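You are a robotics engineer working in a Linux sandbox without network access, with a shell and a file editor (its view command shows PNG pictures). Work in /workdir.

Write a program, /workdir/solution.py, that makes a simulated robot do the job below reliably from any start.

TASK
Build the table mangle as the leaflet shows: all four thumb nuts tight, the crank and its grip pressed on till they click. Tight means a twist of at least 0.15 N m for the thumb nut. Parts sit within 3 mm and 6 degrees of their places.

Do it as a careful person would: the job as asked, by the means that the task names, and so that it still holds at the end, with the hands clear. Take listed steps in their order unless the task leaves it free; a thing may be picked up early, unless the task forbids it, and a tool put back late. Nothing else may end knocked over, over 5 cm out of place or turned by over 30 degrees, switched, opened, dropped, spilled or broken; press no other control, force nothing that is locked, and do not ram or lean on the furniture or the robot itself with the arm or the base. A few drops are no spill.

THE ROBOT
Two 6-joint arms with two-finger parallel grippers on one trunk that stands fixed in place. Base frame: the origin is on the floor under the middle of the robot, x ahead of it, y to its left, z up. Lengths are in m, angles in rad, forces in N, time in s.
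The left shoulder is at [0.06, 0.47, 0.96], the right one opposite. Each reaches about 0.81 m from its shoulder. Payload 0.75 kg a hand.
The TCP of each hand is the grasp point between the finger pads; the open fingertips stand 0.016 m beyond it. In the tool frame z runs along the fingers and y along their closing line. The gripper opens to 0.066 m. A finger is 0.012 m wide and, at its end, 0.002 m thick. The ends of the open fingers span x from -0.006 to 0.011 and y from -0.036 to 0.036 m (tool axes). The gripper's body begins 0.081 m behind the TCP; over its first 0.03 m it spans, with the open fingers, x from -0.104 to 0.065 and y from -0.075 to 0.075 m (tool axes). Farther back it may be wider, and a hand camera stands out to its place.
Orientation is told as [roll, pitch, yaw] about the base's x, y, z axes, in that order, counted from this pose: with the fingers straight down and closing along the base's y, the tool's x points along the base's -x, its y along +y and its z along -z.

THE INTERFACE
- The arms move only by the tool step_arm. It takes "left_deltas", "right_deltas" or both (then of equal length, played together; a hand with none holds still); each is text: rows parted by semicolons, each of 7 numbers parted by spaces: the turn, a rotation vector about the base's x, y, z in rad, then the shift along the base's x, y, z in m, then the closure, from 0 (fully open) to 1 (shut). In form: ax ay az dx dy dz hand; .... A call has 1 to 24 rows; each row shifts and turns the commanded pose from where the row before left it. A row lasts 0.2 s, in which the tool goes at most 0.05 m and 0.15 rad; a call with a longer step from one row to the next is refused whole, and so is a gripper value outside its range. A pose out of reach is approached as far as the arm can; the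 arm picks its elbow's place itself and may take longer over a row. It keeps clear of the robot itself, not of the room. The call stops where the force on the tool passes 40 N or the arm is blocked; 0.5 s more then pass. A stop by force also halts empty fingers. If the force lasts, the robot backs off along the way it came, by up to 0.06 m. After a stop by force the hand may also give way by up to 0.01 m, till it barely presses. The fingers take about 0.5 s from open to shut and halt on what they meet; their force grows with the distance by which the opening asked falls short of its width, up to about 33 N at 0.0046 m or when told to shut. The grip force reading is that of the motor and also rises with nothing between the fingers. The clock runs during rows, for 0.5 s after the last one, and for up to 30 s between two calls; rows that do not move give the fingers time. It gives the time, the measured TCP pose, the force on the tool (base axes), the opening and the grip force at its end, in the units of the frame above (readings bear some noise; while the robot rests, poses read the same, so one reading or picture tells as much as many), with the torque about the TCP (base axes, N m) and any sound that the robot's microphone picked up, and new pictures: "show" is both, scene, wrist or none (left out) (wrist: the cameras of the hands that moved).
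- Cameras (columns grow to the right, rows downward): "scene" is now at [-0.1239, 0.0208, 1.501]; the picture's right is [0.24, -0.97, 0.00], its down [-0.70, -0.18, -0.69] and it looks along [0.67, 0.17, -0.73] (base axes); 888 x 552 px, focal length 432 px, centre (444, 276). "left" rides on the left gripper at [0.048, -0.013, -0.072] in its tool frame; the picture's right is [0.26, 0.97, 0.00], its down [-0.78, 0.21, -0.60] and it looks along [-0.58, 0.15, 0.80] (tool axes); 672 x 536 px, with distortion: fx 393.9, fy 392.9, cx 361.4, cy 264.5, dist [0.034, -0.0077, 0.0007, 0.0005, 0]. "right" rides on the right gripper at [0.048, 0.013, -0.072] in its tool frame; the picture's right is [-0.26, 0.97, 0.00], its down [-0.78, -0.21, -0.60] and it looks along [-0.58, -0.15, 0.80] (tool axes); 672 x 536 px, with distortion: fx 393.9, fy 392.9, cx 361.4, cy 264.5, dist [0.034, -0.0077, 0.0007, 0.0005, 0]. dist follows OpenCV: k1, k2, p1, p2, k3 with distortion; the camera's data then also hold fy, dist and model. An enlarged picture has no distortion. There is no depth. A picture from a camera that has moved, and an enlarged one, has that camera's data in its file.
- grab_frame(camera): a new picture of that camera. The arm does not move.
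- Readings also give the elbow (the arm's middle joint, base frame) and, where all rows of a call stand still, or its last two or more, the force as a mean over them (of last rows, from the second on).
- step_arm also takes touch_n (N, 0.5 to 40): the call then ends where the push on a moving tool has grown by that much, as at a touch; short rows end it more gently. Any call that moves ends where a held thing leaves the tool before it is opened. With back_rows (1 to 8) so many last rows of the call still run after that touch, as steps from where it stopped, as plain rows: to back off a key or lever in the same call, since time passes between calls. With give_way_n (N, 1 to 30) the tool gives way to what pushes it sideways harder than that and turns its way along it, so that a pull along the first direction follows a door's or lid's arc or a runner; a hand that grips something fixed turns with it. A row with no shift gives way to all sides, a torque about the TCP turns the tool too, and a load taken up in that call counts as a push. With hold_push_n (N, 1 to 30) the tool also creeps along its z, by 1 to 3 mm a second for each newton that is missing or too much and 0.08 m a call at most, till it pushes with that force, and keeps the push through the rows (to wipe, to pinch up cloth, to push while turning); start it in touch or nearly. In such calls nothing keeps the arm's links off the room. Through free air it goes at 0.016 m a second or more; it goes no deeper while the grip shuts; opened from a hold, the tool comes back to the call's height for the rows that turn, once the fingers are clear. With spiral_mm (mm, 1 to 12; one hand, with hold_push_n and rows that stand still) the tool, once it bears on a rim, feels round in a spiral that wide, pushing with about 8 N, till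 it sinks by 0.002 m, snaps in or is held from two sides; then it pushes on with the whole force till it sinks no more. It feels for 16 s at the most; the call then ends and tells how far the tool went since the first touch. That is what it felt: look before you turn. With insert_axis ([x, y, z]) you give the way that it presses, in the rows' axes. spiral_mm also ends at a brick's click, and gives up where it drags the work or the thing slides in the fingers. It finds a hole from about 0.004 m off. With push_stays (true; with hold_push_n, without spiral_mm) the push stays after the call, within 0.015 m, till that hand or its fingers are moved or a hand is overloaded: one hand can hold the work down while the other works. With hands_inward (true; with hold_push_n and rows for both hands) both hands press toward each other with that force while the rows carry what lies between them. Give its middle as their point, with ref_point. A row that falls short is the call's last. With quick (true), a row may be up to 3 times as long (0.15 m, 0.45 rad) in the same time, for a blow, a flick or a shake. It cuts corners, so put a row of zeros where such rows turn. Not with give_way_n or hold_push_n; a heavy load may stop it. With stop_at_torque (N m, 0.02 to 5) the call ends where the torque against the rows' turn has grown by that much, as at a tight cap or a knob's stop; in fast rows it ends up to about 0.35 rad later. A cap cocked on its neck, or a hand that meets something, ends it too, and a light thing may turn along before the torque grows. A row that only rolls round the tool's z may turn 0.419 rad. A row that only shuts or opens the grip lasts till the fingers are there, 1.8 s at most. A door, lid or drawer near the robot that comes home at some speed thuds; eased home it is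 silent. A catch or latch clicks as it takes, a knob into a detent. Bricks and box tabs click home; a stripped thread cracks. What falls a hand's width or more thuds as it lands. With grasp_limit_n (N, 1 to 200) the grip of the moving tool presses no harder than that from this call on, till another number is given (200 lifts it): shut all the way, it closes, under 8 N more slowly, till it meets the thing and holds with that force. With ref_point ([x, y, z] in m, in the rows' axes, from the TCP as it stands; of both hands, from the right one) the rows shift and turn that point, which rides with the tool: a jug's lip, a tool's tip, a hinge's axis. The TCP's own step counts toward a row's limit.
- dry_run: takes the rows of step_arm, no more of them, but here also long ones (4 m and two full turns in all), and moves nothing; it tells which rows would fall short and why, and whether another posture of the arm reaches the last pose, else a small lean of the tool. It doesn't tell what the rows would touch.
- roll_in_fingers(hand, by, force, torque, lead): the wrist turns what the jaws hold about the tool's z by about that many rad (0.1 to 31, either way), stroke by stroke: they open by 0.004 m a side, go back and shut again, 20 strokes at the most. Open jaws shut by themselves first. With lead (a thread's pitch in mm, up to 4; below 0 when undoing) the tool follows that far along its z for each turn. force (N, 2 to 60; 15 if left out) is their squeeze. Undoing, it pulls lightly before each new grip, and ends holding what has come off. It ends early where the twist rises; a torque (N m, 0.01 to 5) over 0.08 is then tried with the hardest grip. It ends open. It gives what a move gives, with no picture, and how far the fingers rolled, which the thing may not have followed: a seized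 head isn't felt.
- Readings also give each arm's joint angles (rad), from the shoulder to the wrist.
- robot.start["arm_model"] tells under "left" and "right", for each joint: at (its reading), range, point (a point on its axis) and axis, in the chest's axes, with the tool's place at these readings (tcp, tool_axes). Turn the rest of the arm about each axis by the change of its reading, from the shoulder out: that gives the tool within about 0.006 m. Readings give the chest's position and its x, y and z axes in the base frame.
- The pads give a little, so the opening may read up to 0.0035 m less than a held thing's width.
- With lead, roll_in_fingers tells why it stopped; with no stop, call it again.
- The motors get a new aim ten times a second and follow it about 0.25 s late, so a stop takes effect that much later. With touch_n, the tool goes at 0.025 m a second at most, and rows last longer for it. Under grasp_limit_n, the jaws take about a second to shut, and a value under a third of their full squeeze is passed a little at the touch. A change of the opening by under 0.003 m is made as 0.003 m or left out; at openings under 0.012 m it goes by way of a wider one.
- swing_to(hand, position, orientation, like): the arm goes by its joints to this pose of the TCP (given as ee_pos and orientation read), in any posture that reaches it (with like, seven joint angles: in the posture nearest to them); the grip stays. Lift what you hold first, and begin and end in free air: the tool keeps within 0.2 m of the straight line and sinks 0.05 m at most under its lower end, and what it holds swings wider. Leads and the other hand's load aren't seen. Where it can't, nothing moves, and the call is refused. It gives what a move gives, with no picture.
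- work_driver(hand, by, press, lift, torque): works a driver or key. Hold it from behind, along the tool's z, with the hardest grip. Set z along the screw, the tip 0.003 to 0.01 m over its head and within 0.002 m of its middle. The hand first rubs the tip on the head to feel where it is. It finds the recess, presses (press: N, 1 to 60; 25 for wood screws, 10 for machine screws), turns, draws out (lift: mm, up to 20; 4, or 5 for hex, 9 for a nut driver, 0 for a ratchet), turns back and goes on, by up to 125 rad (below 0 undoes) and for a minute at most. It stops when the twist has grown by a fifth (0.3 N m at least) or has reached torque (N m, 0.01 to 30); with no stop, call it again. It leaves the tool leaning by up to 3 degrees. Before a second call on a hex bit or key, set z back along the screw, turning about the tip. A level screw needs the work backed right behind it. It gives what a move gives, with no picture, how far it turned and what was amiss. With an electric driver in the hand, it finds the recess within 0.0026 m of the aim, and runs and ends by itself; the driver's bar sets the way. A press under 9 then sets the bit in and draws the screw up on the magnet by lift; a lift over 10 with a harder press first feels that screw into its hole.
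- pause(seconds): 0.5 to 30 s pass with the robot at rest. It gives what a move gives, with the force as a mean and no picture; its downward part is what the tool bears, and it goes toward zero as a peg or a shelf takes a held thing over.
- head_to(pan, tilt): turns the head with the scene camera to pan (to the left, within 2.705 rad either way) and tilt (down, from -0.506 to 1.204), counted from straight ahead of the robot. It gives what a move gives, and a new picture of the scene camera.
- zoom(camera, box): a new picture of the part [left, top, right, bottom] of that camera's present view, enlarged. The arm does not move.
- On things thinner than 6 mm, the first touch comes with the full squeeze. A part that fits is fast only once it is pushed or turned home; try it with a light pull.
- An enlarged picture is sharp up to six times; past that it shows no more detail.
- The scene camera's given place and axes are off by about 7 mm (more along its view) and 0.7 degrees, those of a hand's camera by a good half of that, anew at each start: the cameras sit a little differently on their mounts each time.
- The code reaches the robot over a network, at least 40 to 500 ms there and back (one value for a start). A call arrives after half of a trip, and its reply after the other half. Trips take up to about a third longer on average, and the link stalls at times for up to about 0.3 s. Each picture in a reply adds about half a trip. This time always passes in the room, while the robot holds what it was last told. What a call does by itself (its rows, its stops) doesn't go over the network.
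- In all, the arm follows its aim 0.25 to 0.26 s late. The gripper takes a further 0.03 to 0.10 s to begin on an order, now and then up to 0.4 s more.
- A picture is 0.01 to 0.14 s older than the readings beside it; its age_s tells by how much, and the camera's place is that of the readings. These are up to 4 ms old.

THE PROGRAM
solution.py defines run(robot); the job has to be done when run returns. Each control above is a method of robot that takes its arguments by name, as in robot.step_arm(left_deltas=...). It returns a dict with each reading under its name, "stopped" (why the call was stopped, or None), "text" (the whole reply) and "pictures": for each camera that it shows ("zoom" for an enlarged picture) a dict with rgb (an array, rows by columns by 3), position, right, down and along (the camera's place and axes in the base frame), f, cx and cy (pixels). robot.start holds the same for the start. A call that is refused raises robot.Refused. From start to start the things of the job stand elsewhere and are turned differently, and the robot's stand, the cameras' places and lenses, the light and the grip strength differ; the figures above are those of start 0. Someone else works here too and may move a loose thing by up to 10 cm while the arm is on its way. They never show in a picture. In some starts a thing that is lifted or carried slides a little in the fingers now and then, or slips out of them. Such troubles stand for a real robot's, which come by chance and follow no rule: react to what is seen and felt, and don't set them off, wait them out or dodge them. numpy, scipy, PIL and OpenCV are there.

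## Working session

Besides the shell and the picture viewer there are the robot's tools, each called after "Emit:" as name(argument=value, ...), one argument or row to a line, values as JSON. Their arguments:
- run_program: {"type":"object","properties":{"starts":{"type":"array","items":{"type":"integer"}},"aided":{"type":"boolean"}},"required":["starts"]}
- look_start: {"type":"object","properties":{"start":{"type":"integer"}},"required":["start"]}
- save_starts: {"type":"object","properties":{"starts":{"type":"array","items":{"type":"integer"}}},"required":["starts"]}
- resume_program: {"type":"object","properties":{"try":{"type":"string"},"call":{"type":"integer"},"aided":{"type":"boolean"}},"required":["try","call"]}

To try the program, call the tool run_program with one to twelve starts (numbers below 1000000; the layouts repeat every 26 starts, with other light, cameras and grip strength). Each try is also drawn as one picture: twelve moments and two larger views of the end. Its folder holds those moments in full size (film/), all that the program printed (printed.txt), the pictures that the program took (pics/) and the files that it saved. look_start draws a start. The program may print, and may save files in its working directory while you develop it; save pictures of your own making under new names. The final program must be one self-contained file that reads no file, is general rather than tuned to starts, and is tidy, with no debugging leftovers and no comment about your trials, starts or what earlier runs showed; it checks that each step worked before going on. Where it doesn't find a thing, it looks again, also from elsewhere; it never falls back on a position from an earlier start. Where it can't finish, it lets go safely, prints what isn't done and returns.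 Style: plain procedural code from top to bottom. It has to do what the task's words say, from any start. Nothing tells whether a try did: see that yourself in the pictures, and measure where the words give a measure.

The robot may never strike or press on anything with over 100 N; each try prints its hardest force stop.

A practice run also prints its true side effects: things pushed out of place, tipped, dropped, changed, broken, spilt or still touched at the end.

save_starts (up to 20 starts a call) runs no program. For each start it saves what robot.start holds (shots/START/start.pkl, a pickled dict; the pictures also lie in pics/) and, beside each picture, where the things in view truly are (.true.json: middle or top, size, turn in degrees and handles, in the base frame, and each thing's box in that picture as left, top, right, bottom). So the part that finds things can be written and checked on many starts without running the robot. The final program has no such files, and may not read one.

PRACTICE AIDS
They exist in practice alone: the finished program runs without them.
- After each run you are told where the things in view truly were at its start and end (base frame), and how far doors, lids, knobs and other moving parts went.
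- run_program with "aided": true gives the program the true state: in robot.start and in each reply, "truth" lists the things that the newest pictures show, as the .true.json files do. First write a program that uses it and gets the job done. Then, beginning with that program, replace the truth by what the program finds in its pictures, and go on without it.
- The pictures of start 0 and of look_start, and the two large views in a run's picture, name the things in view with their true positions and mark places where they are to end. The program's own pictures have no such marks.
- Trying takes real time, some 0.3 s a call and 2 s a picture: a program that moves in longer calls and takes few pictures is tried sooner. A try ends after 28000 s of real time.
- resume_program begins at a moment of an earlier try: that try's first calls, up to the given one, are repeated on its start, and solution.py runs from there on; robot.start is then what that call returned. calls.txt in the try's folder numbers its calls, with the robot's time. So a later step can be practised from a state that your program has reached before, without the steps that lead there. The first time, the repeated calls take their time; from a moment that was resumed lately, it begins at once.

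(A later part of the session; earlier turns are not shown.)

```bash
cd /workdir && cat src/84_crank.py src/80_handle.py src/55_look.py
```

```text
# ---------------------------------------------------------------- the crank's swing

def play_of(thing):
    """The covariance of a mounted thing's step. The crank may also swing round its hub."""
    if thing["name"] != "crank":
        return 25 * BASE_DRIFT if thing["name"] == "base" else spread((0.5, 0.5, 0.2), 0.4)
    axis = thing["pose"][:3, 1]
    swing = np.r_[np.cross(axis, middle_of(thing) - thing["pose"][:3, 3]), axis] * 3 * DEG
    return spread((0.5, 1.2, 0.5), 0.5) + np.outer(swing, swing)


def crank_seat(cell):
    """The crank's pose on the drive roller, its arm hanging straight down."""
    roller_pose = cell["mounted"]["drive roller", 0]["pose"]
    return pose(carry(roller_pose, -115 * MM * Y), turn_between(Y, roller_pose[:3, 1]))


def swing_of(crank):
    return np.arctan2(crank["pose"][0, 2], crank["pose"][2, 2])


def swung(crank, angle):
    """The crank, turned on round its hub by an angle."""
    crank = dict(crank, pose=crank["pose"] @ pose(R=turn(angle * Y)))
    return dict(crank, cov=play_of(crank))


def side_stances():
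    """Orientations of the tool whose fingers close across the rollers' axis, and how far each tilts along that axis."""
    return [(turn(lean * Y) @ turn(tilt * X) @ turn(side * np.pi / 2 * Z) @ FINGERS_DOWN, tilt, side)
            for lean, tilt, side in product(np.arange(-70, 61, 5) * DEG, np.arange(0, 85, 7) * DEG, BOTH)]


def find_swing(cell, crank):
    """Finds from the side and from the head how the mounted crank stands: where it and the mangle behind it explain most edges."""
    hand, hanging = cell["hands"]["right"], dict(crank, pose=crank_seat(cell))
    turns = [(R, 4 * angle_between(R @ hand["mount"][:3, 2], Y - 0.25 * Z) ** 2) for R, _, _ in side_stances()]
    side_view = scout(cell, hand, carry(hanging["pose"], -22 * MM * Y), 0.2, turns)
    views = [dict(mangle_view(cell, (-180, -20)), screens=screens_of(cell)[3:])] + [side_view] * bool(side_view)
    built = [thing for thing in without(cell["things"], crank) if thing.get("mounted") or thing["name"] == "base"]
    others = without(cell["things"], crank, *built) + screens_of(cell)[:3]
    fits = sorted((match(views, [swung(hanging, angle)], built + others, None, (6, 4), gap=4.0) for angle in np.arange(-180, 180, 4) * DEG), key=evidence)
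    fit = max(fits[-24:], key=lambda fit: evidence(match(views, fit["things"] + fixed(built), others, None, (4,), gap=4.0)) - 0.3 * fit["strain"])
    crank.update(pose=fit["things"][0]["pose"], cov=fit["covs"][1] + 0.1 * play_of(fit["things"][0]), score=fit["score"])


def crank_stance(cell, crank, handle, width):
    """A hand, the crank's poses along its arc toward the bottom, and the tool's poses that carry its handle there."""
    obstacles, swing = without(cell["things"], crank) + screens_of(cell)[:3], swing_of(crank)
    for part_way, room in ((1, 2.5 * MM), (0.5, 2.5 * MM), (1, MM), (0.5, MM), (0.25, MM)):
        stages, options = [swung(crank, -share * swing) for share in np.linspace(0, part_way, 3 + int(part_way * abs(swing) / 0.1))], []
        for hand, (R, tilt, side) in product(cell["hands"].values(), side_stances()):
            poses = np.array([pose(carry(stage["pose"], handle) + R @ (4 * MM * Z - TIP), R) for stage in stages])
            options.append((posture_cost(hand, np.r_[poses, backed(poses[[0, -1]], HOVER)], 0).max() + abs(tilt - 0.5) - 0.3 * side, hand, poses))
        for cost, hand, poses in sorted(options, key=lambda option: option[0]):
            if cost < NEVER and all(room_at(hand, T, width + 8 * MM, obstacles + [stage]) > room for T, stage in zip(poses, stages)):
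                return hand, stages, poses
    return None, None, None


def hang_crank(cell, tolerance):
    """Turns the crank by its pin, or by its grip, till its arm points straight down. False if it doesn't get there."""
    crank = cell["mounted"]["crank", 0]
    handle, width = ((PIN - 26 * Y) * MM, 22 * MM) if ("grip", 0) in cell["mounted"] else ((PIN - 17 * Y) * MM, 8 * MM)
    for _ in range(5):
        hand, stages, poses = crank_stance(cell, crank, handle, width) if abs(swing_of(crank)) > tolerance else (None, None, None)
        if hand is None:
            break
        crank["cov"] = play_of(crank)
        if reach_for(cell, hand, crank, inverse(crank["pose"]) @ poses[0], width):
            opening, start = hand["width"], carry(crank["pose"], handle)
            angles = np.linspace(0, swing_of(stages[-1]) - swing_of(crank), len(stages))[1:]
            set_fingers(cell, hand, width - 3 * MM)
            arc = [pose(carry(swung(crank, angle)["pose"], handle) - start) @ tool(hand) for angle in angles]
            trace(cell, hand, arc, contact=True)
            settle(cell, hand, arc[-1], 0.8 * MM, TIP, 0.005, Y)
            let_go(cell, hand, opening)
            crank.update(swung(crank, angles[-1]))
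            withdraw(cell, hand)
        find_swing(cell, crank)
    return abs(swing_of(crank)) <= tolerance


# ---------------------------------------------------------------- pressing the crank and its grip home

# In mm: the middle of each one's outer face, and how wide the fingers stand to press on it, clear of the crank's bore.
FACES = {"crank": (np.array([0, -22, 0]), 13), "grip": (np.array([0, -40, 0]), 4)}


def on_face(part, R, gap):
    """The tool's pose, turned by R, that has its fingertips so far off a part's outer face."""
    leading = TIP + 5 * MM * X * np.clip(4 * R[1, 0], -1, 1)
    return pose(carry(part["pose"], FACES[part["name"]][0] * MM - gap * Y) - R @ leading, R)


def pressing_stance(cell, part):
    """The hand that presses on a part's outer face, and its orientation: as nearly along the axis as its reach allows."""
    obstacles, width, options = without(cell["things"], part) + screens_of(cell)[:3], FACES[part["name"]][1] * MM, []
    for hand, (R, tilt, _) in product(cell["hands"].values(), side_stances()):
        poses = np.array([on_face(part, R, gap * MM) for gap in (-12, 5, 30)])
        options.append((posture_cost(hand, poses, 0).max() - 4 * np.sin(tilt), hand, R, poses))
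    for cost, hand, R, poses in sorted(options, key=lambda option: option[0]):
        if cost < NEVER / 2 and room_at(hand, poses[1], width, [part]) > 3.5 * MM and all(room_at(hand, T, width, obstacles) > 3 * MM for T in poses[1:]):
            return hand, R
    return None, None


def hold_down(cell, hand):
    """Sets a hand's fingertips on the top bar and presses, so that the mangle can't slide."""
    bar, obstacles = cell["mounted"]["top bar", 0], obstacles_for(cell, hand)
    point = middle_of(bar) + np.array([0, -35 * hand["sign"], 13]) * MM
    poses = [pose(point - R @ TIP, R) for R, tilt, _ in side_stances() if tilt == 0]
    for T in sorted(poses, key=lambda T: posture_cost(hand, pose(HOVER * Z) @ T, 0)):
        if posture_cost(hand, np.array([T, pose(HOVER * Z) @ T]), 0).max() < NEVER and room_at(hand, pose(10 * MM * Z) @ T, 0, obstacles) > 3 * MM:
            set_fingers(cell, hand, 0.0)
            if travel(cell, hand, reachable(hand, pose(HOVER * Z) @ T)) and look(cell, hand):
                glide(cell, hand, pose(8 * MM * Z) @ T)
                settle(cell, hand, pose(6 * MM * Z) @ T, 1.5 * MM)
                glide(cell, hand, T, 3 * MM, contact=True)
                push(cell, hand, -18 * Z, point)
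            return


def press(cell, hand, way, point, forces):
    """Presses a point of the tool against the way out of a seat, harder and harder, till the part clicks or gives way too far."""
    start = carry(tool(hand), point)
    for force in forces:
        back = start - carry(tool(hand), point)
        aside = back - way * (back @ way)
        steadying = aside * min(1.2 / MM, 0.3 * force / (norm(aside) + 1e-9))
        if "snap" in cell["sounds"] or back @ way > 22 * MM or not push(cell, hand, steadying - force * way, start - back):
            break
    relax(cell, hand)


def press_home(cell, part, attempts):
    """Presses a part that sits on its pin home with the fingertips. If it resists, the other hand holds the mangle down."""
    for attempt in range(attempts):
        hand, R = pressing_stance(cell, part) if "snap" not in cell["sounds"] else (None, None)
        if hand is None:
            break
        helper, way = other_hand(cell, hand), -part["pose"][:3, 1]
        park(cell, helper)
        set_fingers(cell, hand, FACES[part["name"]][1] * MM)
        travel(cell, hand, reachable(hand, on_face(part, R, 30 * MM)))
        if attempt:
            mangle_view(cell, (-180, -20))
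            part["cov"] = play_of(part) + spread((6 * (part["name"] == "grip"), 1, 1), 0.5)
            hold_down(cell, helper)
        for gap in (30, 12, 4, 4):
            glide(cell, hand, on_face(part, R, gap * MM), 6 * MM)
            look(cell, hand, [part])
        settle(cell, hand, on_face(part, R, 3 * MM), 0.8 * MM, TIP, 0.01, way)
        glide(cell, hand, on_face(part, R, -2 * MM), 2.5 * MM, contact=True)
        press(cell, hand, way, TIP, (range(6, 40, 4), (8, 16, 24, 40), (10, 18, 50))[attempt])
        glide(cell, hand, pose(way * 30 * MM) @ tool(hand), 6 * MM)
        if attempt:
            relax(cell, helper)
            glide(cell, helper, pose(HOVER * Z) @ tool(helper))
    return "snap" in cell["sounds"]


# ---------------------------------------------------------------- taking and leaving parts

def obstacles_for(cell, hand):
    return without(cell["things"], hand["held"]) + screens_of(cell)[:3]


def forget(cell, part):
    cell["things"] = without(cell["things"], part)


def confirm(cell, hand, part):
    """Looks at a loose part from close by. False if it doesn't lie as it was thought to."""
    before = part["pose"]
    part["cov"] = LEANING if part["leaning"] else RESTING
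    view = look(cell, hand, [part])
    if view is None:
        return False
    screens = screens_of(cell, hand) + fixed_fingers(hand)
    if part["shape"]["radius"] < 0.05:
        others = without(cell["things"], part) + screens
        view = with_masks(view, others)
        rating = fitted([view], part, others)["rating"]
        for rival in identify(view, part["name"], project(view, middle_of(part))[0], others, rating < 0.45)[:1]:
            if rival["rating"] > max(0.3, rating + (0.12 if part.get("studied") else 0.04)) and gap_to(rival, [t for t in others if t["name"] in KINDS], MM) > -3 * MM:
                part.update(pose=rival["pose"], leaning=rival["leaning"], cov=LEANING if rival["leaning"] else RESTING, score=1.0, studied=False)
                rating = rival["rating"]
        part.update(rating=rating, score=part["score"] * (rating > 0.2))
    if part["score"] < 0.3:
        forget(cell, part)
        find_parts(cell, [view], screens)
        return False
    return norm(middle_of(part) - carry(before, part["shape"]["middle"])) < 8 * MM and norm(turn_vector(part["pose"][:3, :3] @ before[:3, :3].T)) < 12 * DEG


def pinched(hand, part, grasp):
    """The part's pose in the tool's frame once the fingers have centred and squared it."""
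    T = inverse(tool(hand)) @ part["pose"]
    middle, line, axis = carry(T @ grasp, TIP), T[:3, :3] @ grasp[:3, 1], T[:3, :3] @ KINDS[part["name"]].get("axis", grasp[:3, 1])
    squared = turn_between(axis, unit(axis * [1, 0, 1])) if abs(axis[1]) < 0.5 else turn_between(line, Y)
    return nudge(np.r_[0, -middle[1], 0, turn_vector(squared)], middle) @ T


def holds(hand):
    return hand["width"] > max(0.6 * hand["pinch"] - 2 * MM, 0.4 * MM) or hand["pinch"] < 4 * MM


def let_go(cell, hand, width):
    part = hand["held"]
    relax(cell, hand)
    if part:
        hand["held"], part["rides"] = None, False
    set_fingers(cell, hand, width)


def withdraw(cell, hand, distance=HOVER):
    glide(cell, hand, backed(tool(hand), 12 * MM), 5 * MM)
    glide(cell, hand, backed(tool(hand), distance - 12 * MM), 12 * MM)


def reach_for(cell, hand, part, grasp, width):
    """Brings the open fingers round a part. False if the part isn't as it was thought to be."""
    park(cell, other_hand(cell, hand))
    set_fingers(cell, hand, OPENING)
    for _ in range(2):
        q = reachable(hand, backed(part["pose"] @ grasp, HOVER))
        if q is None or not travel(cell, hand, q):
            return False
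        if norm(rig_of(hand)["cov"].diagonal()[:3]) < (9 * MM) ** 2:
            break
        look(cell, hand)
    if not (look(cell, hand, [part]) if part.get("mounted") or part.pop("astray", False) else confirm(cell, hand, part)):
        return False
    opening, room = opening_for(hand, part["pose"] @ grasp, width, obstacles_for(cell, hand))
    if room < 0.5 * MM:
        return False
    set_fingers(cell, hand, opening)
    for distance in (16 * MM, 0):
        glide(cell, hand, backed(part["pose"] @ grasp, distance), 6 * MM)
        for _ in range(3):
            if not look(cell, hand, [part]) or part["score"] < 0.25 and part["count"] > 30:
                withdraw(cell, hand, HOVER - distance)
                return False
            goal, loose = backed(part["pose"] @ grasp, distance), tool(hand)[:3, 2] if distance else tool(hand)[:3, 1] * 0.5
            miss = norm(misfit(hand, goal, TIP, 0.02, loose)[1])
            if miss > 1.0 * MM:
                settle(cell, hand, goal, 0.8 * MM, TIP, 0.02, loose)
            if miss < 3 * MM:
                break
    return True


def pick(cell, part, route):
    """Takes a part as the route says and lifts it. False if that didn't work."""
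    hand, grasp, width = route["hand"], route["grasp"], route["width"]
    part.setdefault("failed", []).append((grasp, list(cell["hands"]).index(hand["side"])))
    if not reach_for(cell, hand, part, grasp, width):
        return False
    opening = hand["width"]
    hand.update(pinch=width, grasp=pinched(hand, part, grasp))
    set_fingers(cell, hand, 0.0)
    if not holds(hand) or hand["width"] > width + 3 * MM:
        let_go(cell, hand, opening)
        withdraw(cell, hand)
        return False
    R = block_diag(*[tool(hand)[:3, :3]] * 2)
    hand["held"] = part
    if not part["leaning"] and middle_of(part)[2] < 0.08 and lift_for(cell, part) <= HOVER:
        part["lay"] = part["pose"]
    part.update(rides=True, failed=[], leaning=False, best=0.6, cov=R @ spread((1.2, 0.5, 1.2), (2.5, 3, 1.5)) @ R.T)
    carry_along(hand)
    glide(cell, hand, pose(lift_for(cell, part) * Z) @ tool(hand), 6 * MM)
    return still_held(cell, hand)


def still_held(cell, hand, focus=()):
    """Looks at what the hand holds. If it has slipped out, the hand opens and the part counts as missing."""
    part = hand["held"]
    part["cov"] = part["cov"] + slip_of(hand, 0.7, 1.2)
    if holds(hand):
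        look(cell, hand, focus)
        if holds(hand) and (hand["pinch"] > 4 * MM or part.get("score", 1) > 0.25):
            return True
    hand["held"] = None
    forget(cell, part)
    set_fingers(cell, hand, min(OPENING, hand["pinch"] + 10 * MM))
    return False


def put_down(cell, hand, rest):
    """Leaves the held part at a resting pose."""
    part = hand["held"]

    def target(height):
        return pose(height * Z) @ rest @ inverse(hand["grasp"])

    q = reachable(hand, target(HOVER))
    if q is None or not travel(cell, hand, q) or not still_held(cell, hand):
        return
    glide(cell, hand, target(8 * MM))
    if not still_held(cell, hand):
        return
    settle(cell, hand, target(5 * MM), 1.5 * MM)
    glide(cell, hand, target(-1.5 * MM), 3 * MM, contact=True)
    opening = opening_for(hand, tool(hand), hand["pinch"], obstacles_for(cell, hand))[0]
    let_go(cell, hand, opening)
    part.update(pose=pose((middle_of(part) - carry(rest, part["shape"]["middle"])) * [1, 1, 0]) @ rest, cov=RESTING, rating=1.0)
    withdraw(cell, hand)


def set_aside(cell, hand):
    """Lowers the held part onto a free spot, if need be just as it hangs, and lets go."""
    part, obstacles = hand["held"], obstacles_for(cell, hand)
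    rests = [lowered(part["name"], yaw @ part["pose"][:3, :3], place) for place in free_spots(cell, part, obstacles) for yaw in spins(Z, 12)]
    rests = [pose(height * MM * Z) @ T for height in (0, 5, 12, 25) for T in rests + resting_poses(cell, part, obstacles)]
    for rest in rests:
        T = rest @ inverse(hand["grasp"])
        if hand["held"] and posture_cost(hand, pose(HOVER * Z) @ T, 0) < NEVER and room_at(hand, T, hand["pinch"] + 6 * MM, obstacles) > LEAST_ROOM:
            put_down(cell, hand, rest)
    part.update(leaning=True, studied=False)


# ---------------------------------------------------------------- looking

# A hand's camera sees too little of these, so the head looks at them too.
LONG_PARTS = ("drip pan", "drive roller", "top roller", "top bar")
PUSH_FITS = ("crank", "grip")
BASE_DRIFT = spread((0.06, 0.06, 0.002), (0.002, 0.002, 0.02))


def screens_of(cell, but=None):
    """What can stand in the way of a camera or a hand, apart from the parts and their holders."""
    arms = [dict(body, rides=False) for hand in cell["hands"].values() if hand is not but for body in bodies(hand)]
    return [thing_at("table", np.eye(4)), thing_at("leaflet", np.eye(4)), thing_at("platform", pose(cell["chest"] - cell["origin"]))] + arms


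def fixed(things):
    return [{key: value for key, value in thing.items() if key != "cov"} for thing in things]


def among(thing, things):
    return any(thing is other for other in things)


def without(things, *these):
    return [thing for thing in things if not among(thing, these)]


def widened(item, factor):
    return dict(item, cov=item["cov"] * factor ** 2)


def fixed_fingers(hand):
    return [dict(body, rides=False) for body in bodies(hand, T=tool(hand))[:2]]


def hand_view(cell, hand):
    reply = take_readings(cell, cell["robot"].grab_frame(camera=hand["side"]))
    return dict(view_of(reply["pictures"][hand["side"]]), pose=tool(hand) @ hand["mount"], rides=True)


def scene_view(cell, points, margin=12):
    """An enlarged picture from the head of the space around the points."""
    pixels = project(cell["scene"], points)[0]
    middle, half = (pixels.max(0) + pixels.min(0)) / 2, (pixels.max(0) - pixels.min(0)) / 2 + margin
    size = np.array(cell["scene"]["size"])
    half = size * np.clip((half / size).max(), 1 / 12, 0.5)
    middle = np.clip(middle, half, size - half)
    reply = take_readings(cell, cell["robot"].zoom(camera="scene", box=[int(round(v)) for v in (*(middle - half), *(middle + half))]))
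    view = view_of(reply["pictures"]["zoom"])
    return dict(view, pose=cell["scene"]["fix"] @ view["told"])


def calibrate_mount(cell, hand):
    """Finds from the fingers' outlines how the camera truly sits on the hand. Edges within the dark fingers are hidden for the search."""
    view = dict(hand_view(cell, hand), pose=hand["mount"])
    fingers = [dict(body, rides=False) for body in bodies(hand, T=np.eye(4))[:2]]
    rig, light = {"pivot": hand["mount"][:3, 3], "cov": spread(4.5, 0.4)}, view["rgb"].max(2, keepdims=True)
    outlines = dict(view, rgb=np.maximum(light, np.uint8(0.55 * np.median(light[silhouette(view, fingers) == 0]))).repeat(3, 2), smooth={})
    for seen in (view, outlines):
        fit = match([view], fingers, (), rig, (4, 4), search(seen, fingers, (), rig, count=6)["steps"])
        if fit["score"] > hand["mount score"]:
            hand.update({"mount": fit["views"][0]["pose"], "mount score": fit["score"]})


def slip_of(hand, shift, angle):
    """The covariance of the held part's step when it slides (mm) and pivots (degrees) between the pads."""
    R = tool(hand)[:3, :3]
    lever = np.eye(6)
    lever[:3, 3:] = np.cross(np.eye(3), middle_of(hand["held"]) - carry(tool(hand), TIP)).T
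    lever = lever @ block_diag(R, R)
    return lever @ spread(shift * np.array([1, 0.06, 1]), angle * np.array([0.15, 1, 0.15])) @ lever.T


def evidence(fit):
    """How many more edge points of a fit found an edge than would by chance."""
    return fit["counts"].sum() * (fit["score"] - 0.25)


def find_held(view, hand, others):
    """The fit of the held part, searched for more widely where it shows less well than it did."""
    part = hand["held"]
    fit, prior = search(view, [part], others), part
    if fit["score"] < max(0.5, part["best"] - 0.07):
        slipped = dict(part, cov=part["cov"] + slip_of(hand, 8, 8))
        wide = max(scatter(view, [slipped], others), key=merit)
        if wide["score"] > fit["score"] + 0.08 and evidence(wide) > evidence(fit) + 8:
            fit, prior = wide, slipped
    part["best"] = max(fit["score"], part["best"] - 0.02)
    return fit, prior


def checked_merit(fit, screens):
    """A fit's merit, less what it gets wrong of the wood's border."""
    shown, due, zone = wood_of(fit["views"][0], fit["things"] + [ridden(thing, fit["lift"]) for thing in screens])
    return merit(fit) - 0.1 * cv2.erode((zone & (shown != due)).astype(np.uint8), np.ones((3, 3), np.uint8)).sum() / (fit["counts"].sum() + 100)


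def find_hand(view, hand, marks, screens):
    """The fit of the bench in a hand's picture. Parallel edges can mislead, so a wider search may overrule it."""
    rig = rig_of(hand)
    fit = search(view, marks, screens, rig)
    rivals = scatter(view, marks, screens, dict(rig, cov=rig["cov"] + 4 * WANDER), 6)
    least = max(map(merit, [fit] + rivals)) - 0.07
    value, rival = max(((checked_merit(rival, screens), rival) for rival in [fit] + rivals if merit(rival) > least), key=lambda pair: pair[0])
    margin = 0.055 if rig["cov"].diagonal()[:3].sum() > (3.5 * MM) ** 2 else 0.17 if hand["held"] and hand["held"]["name"] == "drip pan" else 0.11
    if value > checked_merit(fit, screens) + max(margin, 12 / (rival["counts"].sum() + 1)):
        fit = rival
        hand["cov"][12:, 12:] += 4 * WANDER
    for factor in (2, 4):
        if fit["score"] < 0.36:
            wide = search(view, marks, screens, widened(rig, factor), count=6)
            if wide["score"] > fit["score"] + max(0.06, 18 / (wide["counts"].sum() + 1)):
                fit = wide
                hand["cov"][12:, 12:] += rig["cov"] * factor ** 2
    return fit


def look(cell, hand, focus=()):
    """Takes a picture and learns from it where the hand, what it holds and the things near it are.

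    The things in focus are searched for one by one. Each thing's "score" and "count" then tell how
    well and how much of it the picture showed. Gives the view, or None if the bench wasn't recognised.
    """
    view, held = hand_view(cell, hand), hand["held"]
    screens = screens_of(cell, hand) + [dict(body, margin=0.6 * MM) for body in bodies(hand, T=tool(hand))[:2]]
    things = [thing for thing in cell["things"] if thing is held or among(thing, focus) or in_view(view, thing)]
    priors, steps, in_hand = list(things), np.zeros((len(things) + 1, 6)), []
    for k, thing in enumerate(things):
        if thing is held:
            fit, priors[k] = find_held(view, hand, screens + without(things, held))
            steps[k + 1], in_hand = fit["steps"][1], fixed(fit["things"])
    fit = find_hand(view, hand, fixed(without(things, held)), screens + in_hand)
    if fit["score"] < 0.2 and fit["counts"].sum() > 120:
        return None
    steps[0], aligned = fit["steps"][0], dict(fit["views"][0], rides=False)
    for k, thing in enumerate(things):
        if among(thing, focus):
            others = [ridden(t, fit["lift"]) for t in screens + in_hand] + without(things, held, thing)
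            steps[k + 1] = search(aligned, [thing], others)["steps"][1]
    watched = [t for t in things if t["name"] in LONG_PARTS and (t is held or among(t, focus) and not t.get("mounted"))
               or t["name"] in PUSH_FITS and (t is held and focus or t.get("mounted") and among(t, focus))][:1]
    views = [view] + [dict(scene_view(cell, carry(t["pose"], t["shape"]["corners"])), screens=bodies(hand, T=tool(hand))[2:]) for t in watched]
    fit = match(views, priors, screens, rig_of(hand), (12, 7, 4) if watched else (7, 4), steps)
    learn_error(hand, fit["steps"][0], fit["covs"][0])
    for k, thing in enumerate(things):
        thing.update(score=fit["scores"][k], count=fit["counts"][k])
        if "cov" in thing and thing["count"] >= 15 and thing["score"] > 0.28:
            drift = BASE_DRIFT if thing["name"] == "base" else spread(0.15, 0.2 * min(1, 0.03 / thing["shape"]["radius"]))
            thing.update(pose=fit["things"][k]["pose"], cov=fit["covs"][k + 1] + drift)
            if thing is held:
                hand["grasp"] = inverse(tool(hand)) @ thing["pose"]
    return dict(fit["views"][0], rides=False)
```

```bash
cd /workdir && cat src/70_survey.py src/40_find.py
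```

```text
# ---------------------------------------------------------------- getting to know the bench

PARKED = {"left": np.array([-1.0, -0.45, 2.0, 0, 1.5, 0]), "right": np.array([-0.15, -0.45, 2.0, 0, 1.5, 0])}
BENCH_HEIGHT = 0.75


def park(cell, hand):
    if np.abs(hand["q"] - PARKED[hand["side"]]).max() > 0.15:
        travel(cell, hand, PARKED[hand["side"]])


def other_hand(cell, hand):
    return cell["hands"]["left" if hand["side"] == "right" else "right"]


def corners_of(x, y, z):
    return np.array([(a, b, c) for a in x for b in y for c in z]) * MM


def find_bench(cell):
    """Finds the board in the head's picture and makes the middle of the base the origin."""
    view = view_of(take_readings(cell, cell["robot"].grab_frame(camera="scene"))["pictures"]["scene"])
    bench = [thing_at(name, np.eye(4)) for name in ("board", "holders", "base")]
    aim, fits = on_level(view, view["centre"], BENCH_HEIGHT), []
    for x in (-0.2, -0.1, 0, 0.1, 0.2):
        for y in (-0.12, 0, 0.12):
            guess = dict(view, pose=pose(-aim - [x, y, 0]) @ view["told"], rides=True)
            fits.append(search(guess, bench, rig={"pivot": guess["pose"][:3, 3], "cov": spread((45, 45, 15), 0.7)}, count=2))
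    fit = max(fits, key=lambda fit: fit["score"] * min(1.0, fit["counts"].sum() / 300))
    if fit["score"] < 0.35:
        return False
    found = fit["views"][0]["pose"]
    cell["origin"] = view["told"][:3, 3] - found[:3, 3]
    cell["scene"] = {"pose": found, "f": view["f"], "centre": view["centre"], "size": view["valid"].shape[::-1], "fix": found @ inverse(view["told"])}
    cell["things"], cell["mounted"]["base", 0] = bench, bench[2]
    for hand in cell["hands"].values():
        hand["shoulder"] = hand["shoulder"] - cell["origin"]
        hand["read"] = pose(-cell["origin"]) @ hand["read"]
    return True


def board_views(cell):
    """Three enlarged pictures of the board, with both arms out of the way."""
    for hand in cell["hands"].values():
        park(cell, hand)
    views = [dict(scene_view(cell, corners_of((-245, 125), y, (0, 30))), rides=True) for y in ((120, 395), (-140, 200), (-395, -120))]
    fit = match(views, fixed(cell["things"]), screens_of(cell), {"pivot": views[0]["pose"][:3, 3], "cov": spread(5, 0.4)}, (10, 6, 4))
    cell["scene"].update(pose=fit["lift"] @ cell["scene"]["pose"], fix=fit["lift"] @ cell["scene"]["fix"])
    return [dict(view, rides=False) for view in fit["views"]]


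def survey(cell):
    """Looks over the board from the head, forgets the loose parts that are gone and finds those that are missing."""
    views = board_views(cell)
    for thing in [thing for thing in cell["things"] if thing["name"] in KINDS and not thing.get("mounted") and not thing.get("rides")]:
        fit = match(views, [thing], without(cell["things"], thing) + screens_of(cell), None, (4,), gap=3.0)
        if fit["counts"][0] > 40 and fit["score"] < 0.25:
            cell["things"] = without(cell["things"], thing)
    for _ in range(2):
        find_parts(cell, views, screens_of(cell))


def mangle_view(cell, y):
    """A picture from the head of a stretch of the mangle. Where the mangle has slid as a whole, that is noted."""
    base, built = cell["mounted"]["base", 0], [thing for thing in cell["things"] if thing.get("mounted") or thing["name"] == "base"]
    view = scene_view(cell, carry(base["pose"], corners_of((-60, 60), y, (0, 150))))
    rig = {"pivot": base["pose"][:3, 3], "cov": spread((5, 5, 0.01), (0.01, 0.01, 1.5))}
    fit = search(dict(view, rides=True), fixed(built), screens_of(cell) + without(cell["things"], *built), rig)
    if fit["score"] > 0.35 and norm(fit["steps"][0] * [1, 1, 1, 0, 0, 0.1]) > 1.5 * MM:
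        for thing in built:
            thing["pose"] = inverse(fit["lift"]) @ thing["pose"]
    return view


def inspect(cell, parts):
    """Looks from the head at how parts sit in the mangle, with both arms out of the way."""
    for hand in cell["hands"].values():
        park(cell, hand)
    views = [dict(mangle_view(cell, y), rides=True) for y in ((-150, 0), (0, 115))]
    things = parts + fixed(without(cell["things"], *parts))
    fit = match(views, things, screens_of(cell), {"pivot": views[0]["pose"][:3, 3], "cov": spread(1.5, 0.1)}, (10, 6, 4))
    for part, found, score, count in zip(parts, fit["things"], fit["scores"], fit["counts"]):
        if count > 30:
            part.update(pose=found["pose"] if score > 0.28 else part["pose"], score=max(score, part["score"]))


def from_above(hand, point, spin):
    """Orientations of the tool for looking down at a point, rolled by about spin, each with its cost."""
    outward = unit((point - hand["shoulder"]) * [1, 1, 0])
    turns = [(turn(np.cross(outward, Z) * lean) @ turn_between(X, outward) @ FINGERS_DOWN @ turn((spin + roll) * Z), roll)
             for lean, roll in product(np.arange(-20, 61, 10) * DEG, np.arange(-30, 31, 15) * DEG)]
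    return [(R, abs(roll) + 2 * angle_between(R @ hand["mount"][:3, 2], -Z) ** 2) for R, roll in turns]


def scout(cell, hand, point, distance, turns):
    """A view of a place from a hand's camera, in the cheapest orientation that has room. None if there is none."""
    obstacles, camera = cell["things"] + screens_of(cell)[:3], hand["mount"]
    options = [(pose(point - R @ (camera[:3, 3] + (distance + more) * camera[:3, 2]), R), cost + 25 * more) for R, cost in turns for more in (0, 0.05)]
    for cost, T in sorted(((cost + posture_cost(hand, T, 0), T) for T, cost in options), key=lambda option: option[0]):
        if cost < NEVER / 2 and room_at(hand, T, OPENING, obstacles, 0.02) >= 0.02:
            park(cell, other_hand(cell, hand))
            travel(cell, hand, reachable(hand, T))
            if hand["closure"] > 0.05:
                set_fingers(cell, hand, OPENING)
            if hand["mount score"] < 0.8:
                calibrate_mount(cell, hand)
            view = look(cell, hand)
            return view and dict(view, screens=screens_of(cell, hand)[3:] + fixed_fingers(hand))
    return None


def views_round(cell, point, distance):
    """Views of a place from three sides, by the nearer hand."""
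    hand = min(cell["hands"].values(), key=lambda hand: norm(point - hand["shoulder"]))
    return list(filter(None, [scout(cell, hand, point, distance, from_above(hand, point, spin)) for spin in (1.3, 0, -1.3)]))


def search_bench(cell, name):
    """Looks for a part from the head, then with the hands all over the bench."""
    survey(cell)
    for x, y in ((60, 300), (60, -300), (-150, 290), (-150, -290), (0, 0), (-170, 0), (190, 300), (190, -300)):
        if not loose_parts(cell, name):
            find_parts(cell, views_round(cell, np.array([x, y, 0]) * MM, 0.3), screens_of(cell)[:3], [name])


def study(cell, part):
    """Finds anew, from close by and from several sides, what lies where a doubtful part was thought to be."""
    name, point = part["name"], middle_of(part)
    views = views_round(cell, point, 0.16 + 1.5 * part["shape"]["radius"])
    forget(cell, part)
    known = loose_parts(cell, name)
    find_parts(cell, views, screens_of(cell)[:3], [name], [dict(part, cov=LEANING if part["leaning"] else RESTING)])
    near = [thing for thing in without(loose_parts(cell, name), *known) if norm(middle_of(thing) - point) < 0.04]
    for thing in near:
        thing.update(studied=True, failed=part.get("failed", []), patience=part.get("patience", 2))
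    if not near and views:
        cell["blanks"].append((name, point))
    elif not views:
        cell["things"].append(dict(part, studied=True))


def loose_parts(cell, name):
    return [thing for thing in cell["things"] if thing["name"] == name and not thing.get("mounted")]


def set_up(robot):
    """Finds the bench and the parts, and lets both hands learn where they truly are."""
    cell = {"robot": robot, "origin": np.zeros(3), "chest": np.array(robot.start["chest position"]), "things": [], "mounted": {}, "sounds": "",
            "blanks": [], "hands": {side: new_hand(side, robot.start) for side in ("left", "right")}}
    for side, hand in cell["hands"].items():
        raised = hand["q"] - [0, 0.2, 0, 0, 0, 0]
        follow(cell, hand, joint_line(hand, hand["q"], raised) + joint_line(hand, raised, PARKED[side]))
    pan, tilt = robot.start["head pan, tilt"]
    for turn_by, nod in ((0, 0), (0.15, 0.1), (-0.15, 0.1), (0, -0.15)):
        if turn_by or nod:
            robot.head_to(pan=pan + turn_by, tilt=min(tilt + nod, 1.2))
        if find_bench(cell):
            survey(cell)
            for hand, y in ((cell["hands"]["right"], -0.25), (cell["hands"]["left"], 0.27)):
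                points = [(np.array([x, y, 0]), spin) for x, spin in ((-0.12, 0), (0.02, 1.2), (0.02, -1.2))]
                views = [scout(cell, hand, point, 0.33, from_above(hand, point, spin)) for point, spin in points]
                find_parts(cell, list(filter(None, views)), screens_of(cell)[:3])
            return cell
    return None


# ---------------------------------------------------------------- finding loose parts

RESTING = spread((1.5, 1.5, 0.25), (0.4, 0.4, 4))
LEANING = spread(2.5, 6)
TEMPLATES = {}


def ramp(values, low, high):
    return np.clip((values - low) / (high - low), 0, 1)


def colour_masks(view, things):
    """How well each pixel has each of the parts' colours, judged against the wood of the board."""
    tones = np.log(cv2.GaussianBlur(view["rgb"], (0, 0), 1.0).astype(np.float32) + 8)
    warm = (tones[..., 0] - tones[..., 2] > 0.3) & (view["valid"] > 0)
    bare = warm & (silhouette(view, things[:1]) > silhouette(view, [t for t in things[1:] if t["name"] != "table"]))
    tones = tones - (np.median(tones[bare], axis=0) if bare.sum() > 2000 else [5.25, 5.05, 4.6])
    light, red, yellow = tones.mean(2), tones[..., 0] - tones[..., 1], tones[..., 1] - tones[..., 2]
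    grey = ramp(yellow, -0.08, -0.22) * ramp(red - 0.4 * yellow, -0.2, -0.1) * ramp(red, 0.45, 0.3) * ramp(yellow, -0.75, -0.6)
    return {"brass": ramp(yellow + 0.12 * light, 0.14, 0.34), "red": ramp(red, 0.35, 0.6) * ramp(yellow, 0.4, 0.2),
            "green": ramp(red, -0.28, -0.4) * ramp(yellow, -0.42, -0.3), "blue": ramp(yellow, -0.6, -0.8), "steel": grey,
            "cream": grey * ramp(light, -0.7, -0.3),
            "black": np.maximum(grey * ramp(light, -0.2, -0.6), ramp(light, -1.1, -1.6) * ramp(yellow, 0.45, 0.25) * ramp(np.abs(red), 0.5, 0.3))}


def sphere(count):
    k = np.arange(count) + 0.5
    z, a = 1 - 2 * k / count, k * np.pi * (3 - np.sqrt(5))
    return np.c_[np.sqrt(1 - z * z) * np.cos(a), np.sqrt(1 - z * z) * np.sin(a), z]


SIGHTS = sphere(200)


def template(name, sight):
    """80 edge points of a part as seen along one of the SIGHTS: place, normal, whether on the outline."""
    if (name, sight) not in TEMPLATES:
        model, R = SHAPES[name], turn_between(Z, SIGHTS[sight])
        view = {"pose": pose(model["middle"] - SIGHTS[sight] * model["radius"] * 15, R), "f": 1500.0,
                "centre": np.array([120.0, 120.0]), "valid": np.ones((240, 240), np.uint8)}
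        points, normals, outline, _ = visible_edges(view, [thing_at(name, np.eye(4))], [], 4.0)
        inside = cv2.erode(silhouette(view, [thing_at(name, np.eye(4))]), np.ones((5, 5), np.uint8))
        column, row = np.round(project(view, points)[0] + 2 * normals).astype(int).T
        rows = np.c_[points - model["middle"], normals @ R[:, :2].T, outline & (inside[row, column] == 0)]
        TEMPLATES[name, sight] = rows[np.linspace(0, len(rows) - 1, 80).astype(int)]
    return TEMPLATES[name, sight]


def on_level(view, pixel, height):
    eye, line = view["pose"][:3, 3], sight_line(view, pixel)
    return eye + line * (height - eye[2]) / min(line[2], -0.05)


def likely_turns(view, name, centre, turns, count):
    """Of the given orientations, the few that best explain the picture near centre, with their pixels."""
    half, slack, (pixel, depth) = 27, 14, project(view, centre)
    scale = 24 * depth / (view["f"] * SHAPES[name]["radius"])
    size = 2 * (half + slack) + 1
    warp = np.c_[scale * np.eye(2), half + slack - scale * pixel]
    image = smoothed(view, max(0.7, round(0.5 / scale, 1)))
    image, mask, free = (cv2.warpAffine(a, warp, (size, size), borderMode=cv2.BORDER_REPLICATE)
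                         for a in (image, view["colours"][KINDS[name]["colour"]], view["free"]))
    mask = cv2.GaussianBlur(mask, (0, 0), 1.3)
    fields = np.stack(edge_fields(image, 0.8) + [-0.2 * cv2.Sobel(mask, -1, 1, 0), -0.2 * cv2.Sobel(mask, -1, 0, 1)]) * free
    windows = np.lib.stride_tricks.sliding_window_view(fields, (2 * slack + 1,) * 2, axis=(1, 2)).reshape(-1, (2 * slack + 1) ** 2)
    turns = np.array(turns)
    rows = np.array([template(name, sight) for sight in np.argmax(unit(centre - view["pose"][:3, 3]) @ turns @ SIGHTS.T, axis=1)])
    points = centre + rows[..., :3] @ turns.transpose(0, 2, 1)
    pixels = project(view, points)[0]
    nx, ny = np.moveaxis(unit(project(view, points + 1e-4 * rows[..., 3:6] @ turns.transpose(0, 2, 1))[0] - pixels), 2, 0)
    column, row = np.moveaxis(np.clip(np.round((pixels - pixel) * scale).astype(int) + half, 0, 2 * half), 2, 0)
    outline = rows[..., 6] / np.maximum(rows[..., 6].mean(1, keepdims=True), 0.2)
    weights = np.stack([nx * nx - ny * ny, 2 * nx * ny, nx * outline, ny * outline], axis=2).astype(np.float32)
    cells = (row * (2 * half + 1) + column)[..., None] + np.arange(4) * (2 * half + 1) ** 2
    values = csr_matrix((weights.ravel(), cells.ravel(), np.arange(len(turns) + 1) * 320), (len(turns), len(windows))) @ windows / 80
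    best, found = values.max(1), []
    for k in np.argsort(-best)[:40 * count]:
        if len(found) < count and best[k] > 0.8 * best.max() and all(turn_apart(name, turns[k], R) > 25 * DEG for R, _ in found):
            shift = np.array(divmod(values[k].argmax(), 2 * slack + 1))[::-1] - slack
            found.append((turns[k], pixel + shift / scale))
    return found


def come_to_rest(view, thing, supports):
    """Slides a thing along the line of sight till it lies on something."""
    line, corners = unit(middle_of(thing) - view["pose"][:3, 3]), carry(thing["pose"], thing["shape"]["corners"])
    line = line / -min(line[2], -0.2)
    lowest = pose(line * (corners[:, 2].min() + 10 * MM)) @ thing["pose"]
    low, high = 0.0, 0.0
    while high < 40 * MM and gap_to(dict(thing, pose=pose(-line * high) @ lowest), supports, MM) < -0.7 * MM:
        low, high = high, high + 2.5 * MM
    for _ in range(4 if high else 0):
        half = (low + high) / 2
        low, high = (half, high) if gap_to(dict(thing, pose=pose(-line * half) @ lowest), supports, MM) < -0.7 * MM else (low, half)
    T = pose(-line * (high + 0.6 * MM * (high > 0))) @ lowest
    return dict(thing, pose=T)


def with_masks(view, things):
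    """The view with its colour masks, and with the masks of where a loose part may show and where nothing else explains it."""
    things = things + view.get("screens", [])
    solid_things, zone = [t for t in things if t["name"] not in ("board", "table")], thing_at("table", np.eye(4))
    free = view["valid"] > silhouette(view, [t for t in solid_things if t["name"] not in ("holders", "leaflet", "drip pan")])
    unexplained = silhouette(view, [zone, dict(zone, pose=spot(0, 0, 28))]) * view["valid"] > cv2.dilate(silhouette(view, solid_things), np.ones((5, 5), np.uint8))
    colours = {colour: mask.astype(np.float32) for colour, mask in colour_masks(view, things).items()}
    return dict(view, colours=colours, free=free.astype(np.float32), unexplained=unexplained)


def colour_fit(view, thing):
    """How well a thing's outline holds its colour, and what share of it shows."""
    inside, mask = silhouette(view, [thing]), view["colours"][KINDS[thing["name"]]["colour"]]
    reach = 1 + 2 * int(0.12 * np.sqrt(inside.sum()) + 1)
    shown, near = inside * view["free"], (cv2.dilate(inside, np.ones((reach, reach), np.uint8)) - inside) * view["free"]
    return (mask * shown).sum() / (shown.sum() + (mask * near).sum() + 1), min(1.0, shown.sum() / (0.7 * inside.sum() + 1))


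def fitted(views, thing, things):
    """The thing matched to the views, with a rating of how well it explains them by its edges and by its colour."""
    reach = int(thing["shape"]["radius"] * 0.15 * views[0]["f"] / max(project(views[0], middle_of(thing))[1], 0.05))
    fit = match(views, [thing], things, None, (max(5, reach), 6, 4), gap=3.0)
    agreement, shown = np.array([colour_fit(view, fit["things"][0]) for view in views]).T
    return dict(fit["things"][0], rating=float(fit["score"] * np.sqrt(agreement @ shown / (shown.sum() + 1e-6) * shown.max())) - 0.03 * thing["leaning"])


def identify(view, name, pixel, things, thorough):
    """The poses of a part of this kind that best explain the picture around a pixel, the best first."""
    kind, found = KINDS[name], []
    centre = on_level(view, pixel, min(SHAPES[name]["high"] - SHAPES[name]["low"]) / 2)
    for R, at in likely_turns(view, name, centre, lying_turns(name, 48), 4):
        thing = thing_at(name, centred(name, R, on_level(view, at, centre[2])), cov=spread((3, 3, 0.25), (0.4, 0.4, 8)), leaning=False)
        found.append(fitted([view], come_to_rest(view, thing, things), things))
    best = max(found, key=lambda thing: thing["rating"], default={"rating": 0})
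    crowd = [t for t in things if t["name"] not in ("board", "table")]
    radius = SHAPES[name]["radius"]
    may_lean = found and radius < 0.05 and (abs(edge_distance(centre)) < radius or gap_to(best, crowd, 2 * MM) < 2 * MM)
    if best["rating"] > 0.13 and (may_lean or thorough and best["rating"] < 0.4):
        turns = ([turn_between(kind["axis"], axis) for axis in sphere(400)] if "axis" in kind else
                 [yaw @ turn_between(down, -Z) for down in sphere(150) for yaw in spins(Z, 24)])
        for R, at in likely_turns(view, name, centre, turns, 5):
            thing = thing_at(name, centred(name, R, on_level(view, at, centre[2])), cov=spread(2, 10), leaning=True)
            for _ in range(2):
                thing = fitted([view], come_to_rest(view, thing, things), things)
            found.append(thing)
    return sorted(found, key=lambda thing: -thing["rating"])


def edge_distance(point):
    """How far within the board's outline a point lies."""
    board = SHAPES["board"]
    return float(np.min(np.r_[point[:2] - board["low"][:2], board["high"][:2] - point[:2]]))


def blobs(view, name, mask, count):
    """The pixels around which the mask has about as much of its colour as such a part shows."""
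    model, distance = SHAPES[name], project(view, on_level(view, np.array(mask.shape[::-1]) / 2, 0))[1]
    size = model["radius"] * view["f"] / distance
    step = max(1, int(size / 8))
    density = cv2.GaussianBlur(cv2.blur(mask, (step, step))[::step, ::step], (0, 0), 0.45 * size / step, borderType=cv2.BORDER_CONSTANT)
    sides = np.sort(model["high"] - model["low"])
    least = 0.1 * min(1.0, sides[0] * sides[2] / model["radius"] ** 2)
    rows, columns = np.nonzero((density == cv2.dilate(density, np.ones((7, 7), np.uint8))) & (density > least))
    peaks = [np.array([columns[k], rows[k]]) * float(step) for k in np.argsort(-density[rows, columns])[:count]]
    if model["radius"] > 0.03:
        _, _, boxes, _ = cv2.connectedComponentsWithStats(cv2.morphologyEx((mask > 0.5).astype(np.uint8), cv2.MORPH_CLOSE, np.ones((5, 5), np.uint8)))
        boxes = [box for box in boxes[1:] if 0.9 * size < np.hypot(box[2], box[3]) < 3 * size and box[4] > least * size ** 2]
        peaks = [box[:2] + box[2:4] / 2 for box in boxes[:count]] + peaks[:count - 2]
    return peaks


def missing(things):
    return [name for name, kind in KINDS.items() for _ in range(kind["count"] - sum(t["name"] == name for t in things))]


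def candidates(view, name, things, count, thorough):
    """Poses in which a view may show parts of a kind: in their holders or, failing that, wherever their colour shows."""
    homes = [thing_at(name, home, cov=spread((1, 1, 0.25), (0.4, 0.4, 1.5)), leaning=False, at_home=True) for home in KINDS[name]["homes"]]
    found = [fitted([view], thing, [t for t in things if t["name"] != "holders"]) for thing in homes
             if np.all(np.abs(project(view, middle_of(thing))[0] / view["valid"].shape[::-1] - 0.5) < 0.49)]
    if sum(thing["rating"] > 0.33 for thing in found) < count:
        for pixel in blobs(view, name, view["colours"][KINDS[name]["colour"]] * view["unexplained"], count + 3):
            found += identify(view, name, pixel, things + view.get("screens", []), thorough or SHAPES[name]["radius"] < 0.05)[:3]
    return [thing for thing in found if thing["rating"] > 0.18]


def find_parts(cell, views, screens, only=tuple(KINDS), guesses=()):
    """Adds the parts that are missing and that the views show. Each pose has to fit all views that show its place."""
    things = cell["things"]
    for names in (("frame", "drive roller", "top roller", "top bar", "drip pan"),
                  ("buffer", "grip", "lower bearing", "upper bearing", "thumb nut", "crank")):
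        found, names, new = [], [name for name in names if name in missing(things) and name in only], []
        masked = [with_masks(view, things + screens) for view in views] if names else []
        for view, name in product(masked, names):
            guessed = [fitted([view], guess, things + screens) for guess in guesses if in_view(view, guess)]
            for thing in guessed + candidates(view, name, things + screens, missing(things).count(name), len(only) == 1):
                others = [other for other in masked if norm((other["pose"] - view["pose"])[:3, 3]) > 0.02 and in_view(other, thing)]
                if others:
                    thing = fitted([view] + others, dict(thing, cov=spread(6, 8) if thing["leaning"] else RESTING), things + screens)
                found.append(dict(thing, rating=thing["rating"] * (1.2 if thing.get("at_home") else 1), cov=LEANING if thing["leaning"] else RESTING))
        for thing in sorted(found, key=lambda thing: -thing["rating"]):
            refuted = any(name == thing["name"] and norm(point - middle_of(thing)) < 0.025 for name, point in cell["blanks"])
            if thing["rating"] > (0.45 if refuted else 0.25) and thing["name"] in missing(things) \
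                    and gap_to(thing, [t for t in things if t["name"] in KINDS], MM) > -3 * MM \
                    and all(norm(middle_of(thing) - middle_of(other)) > 15 * MM for other in new):
                new.append(thing)
                things.append(thing)
```

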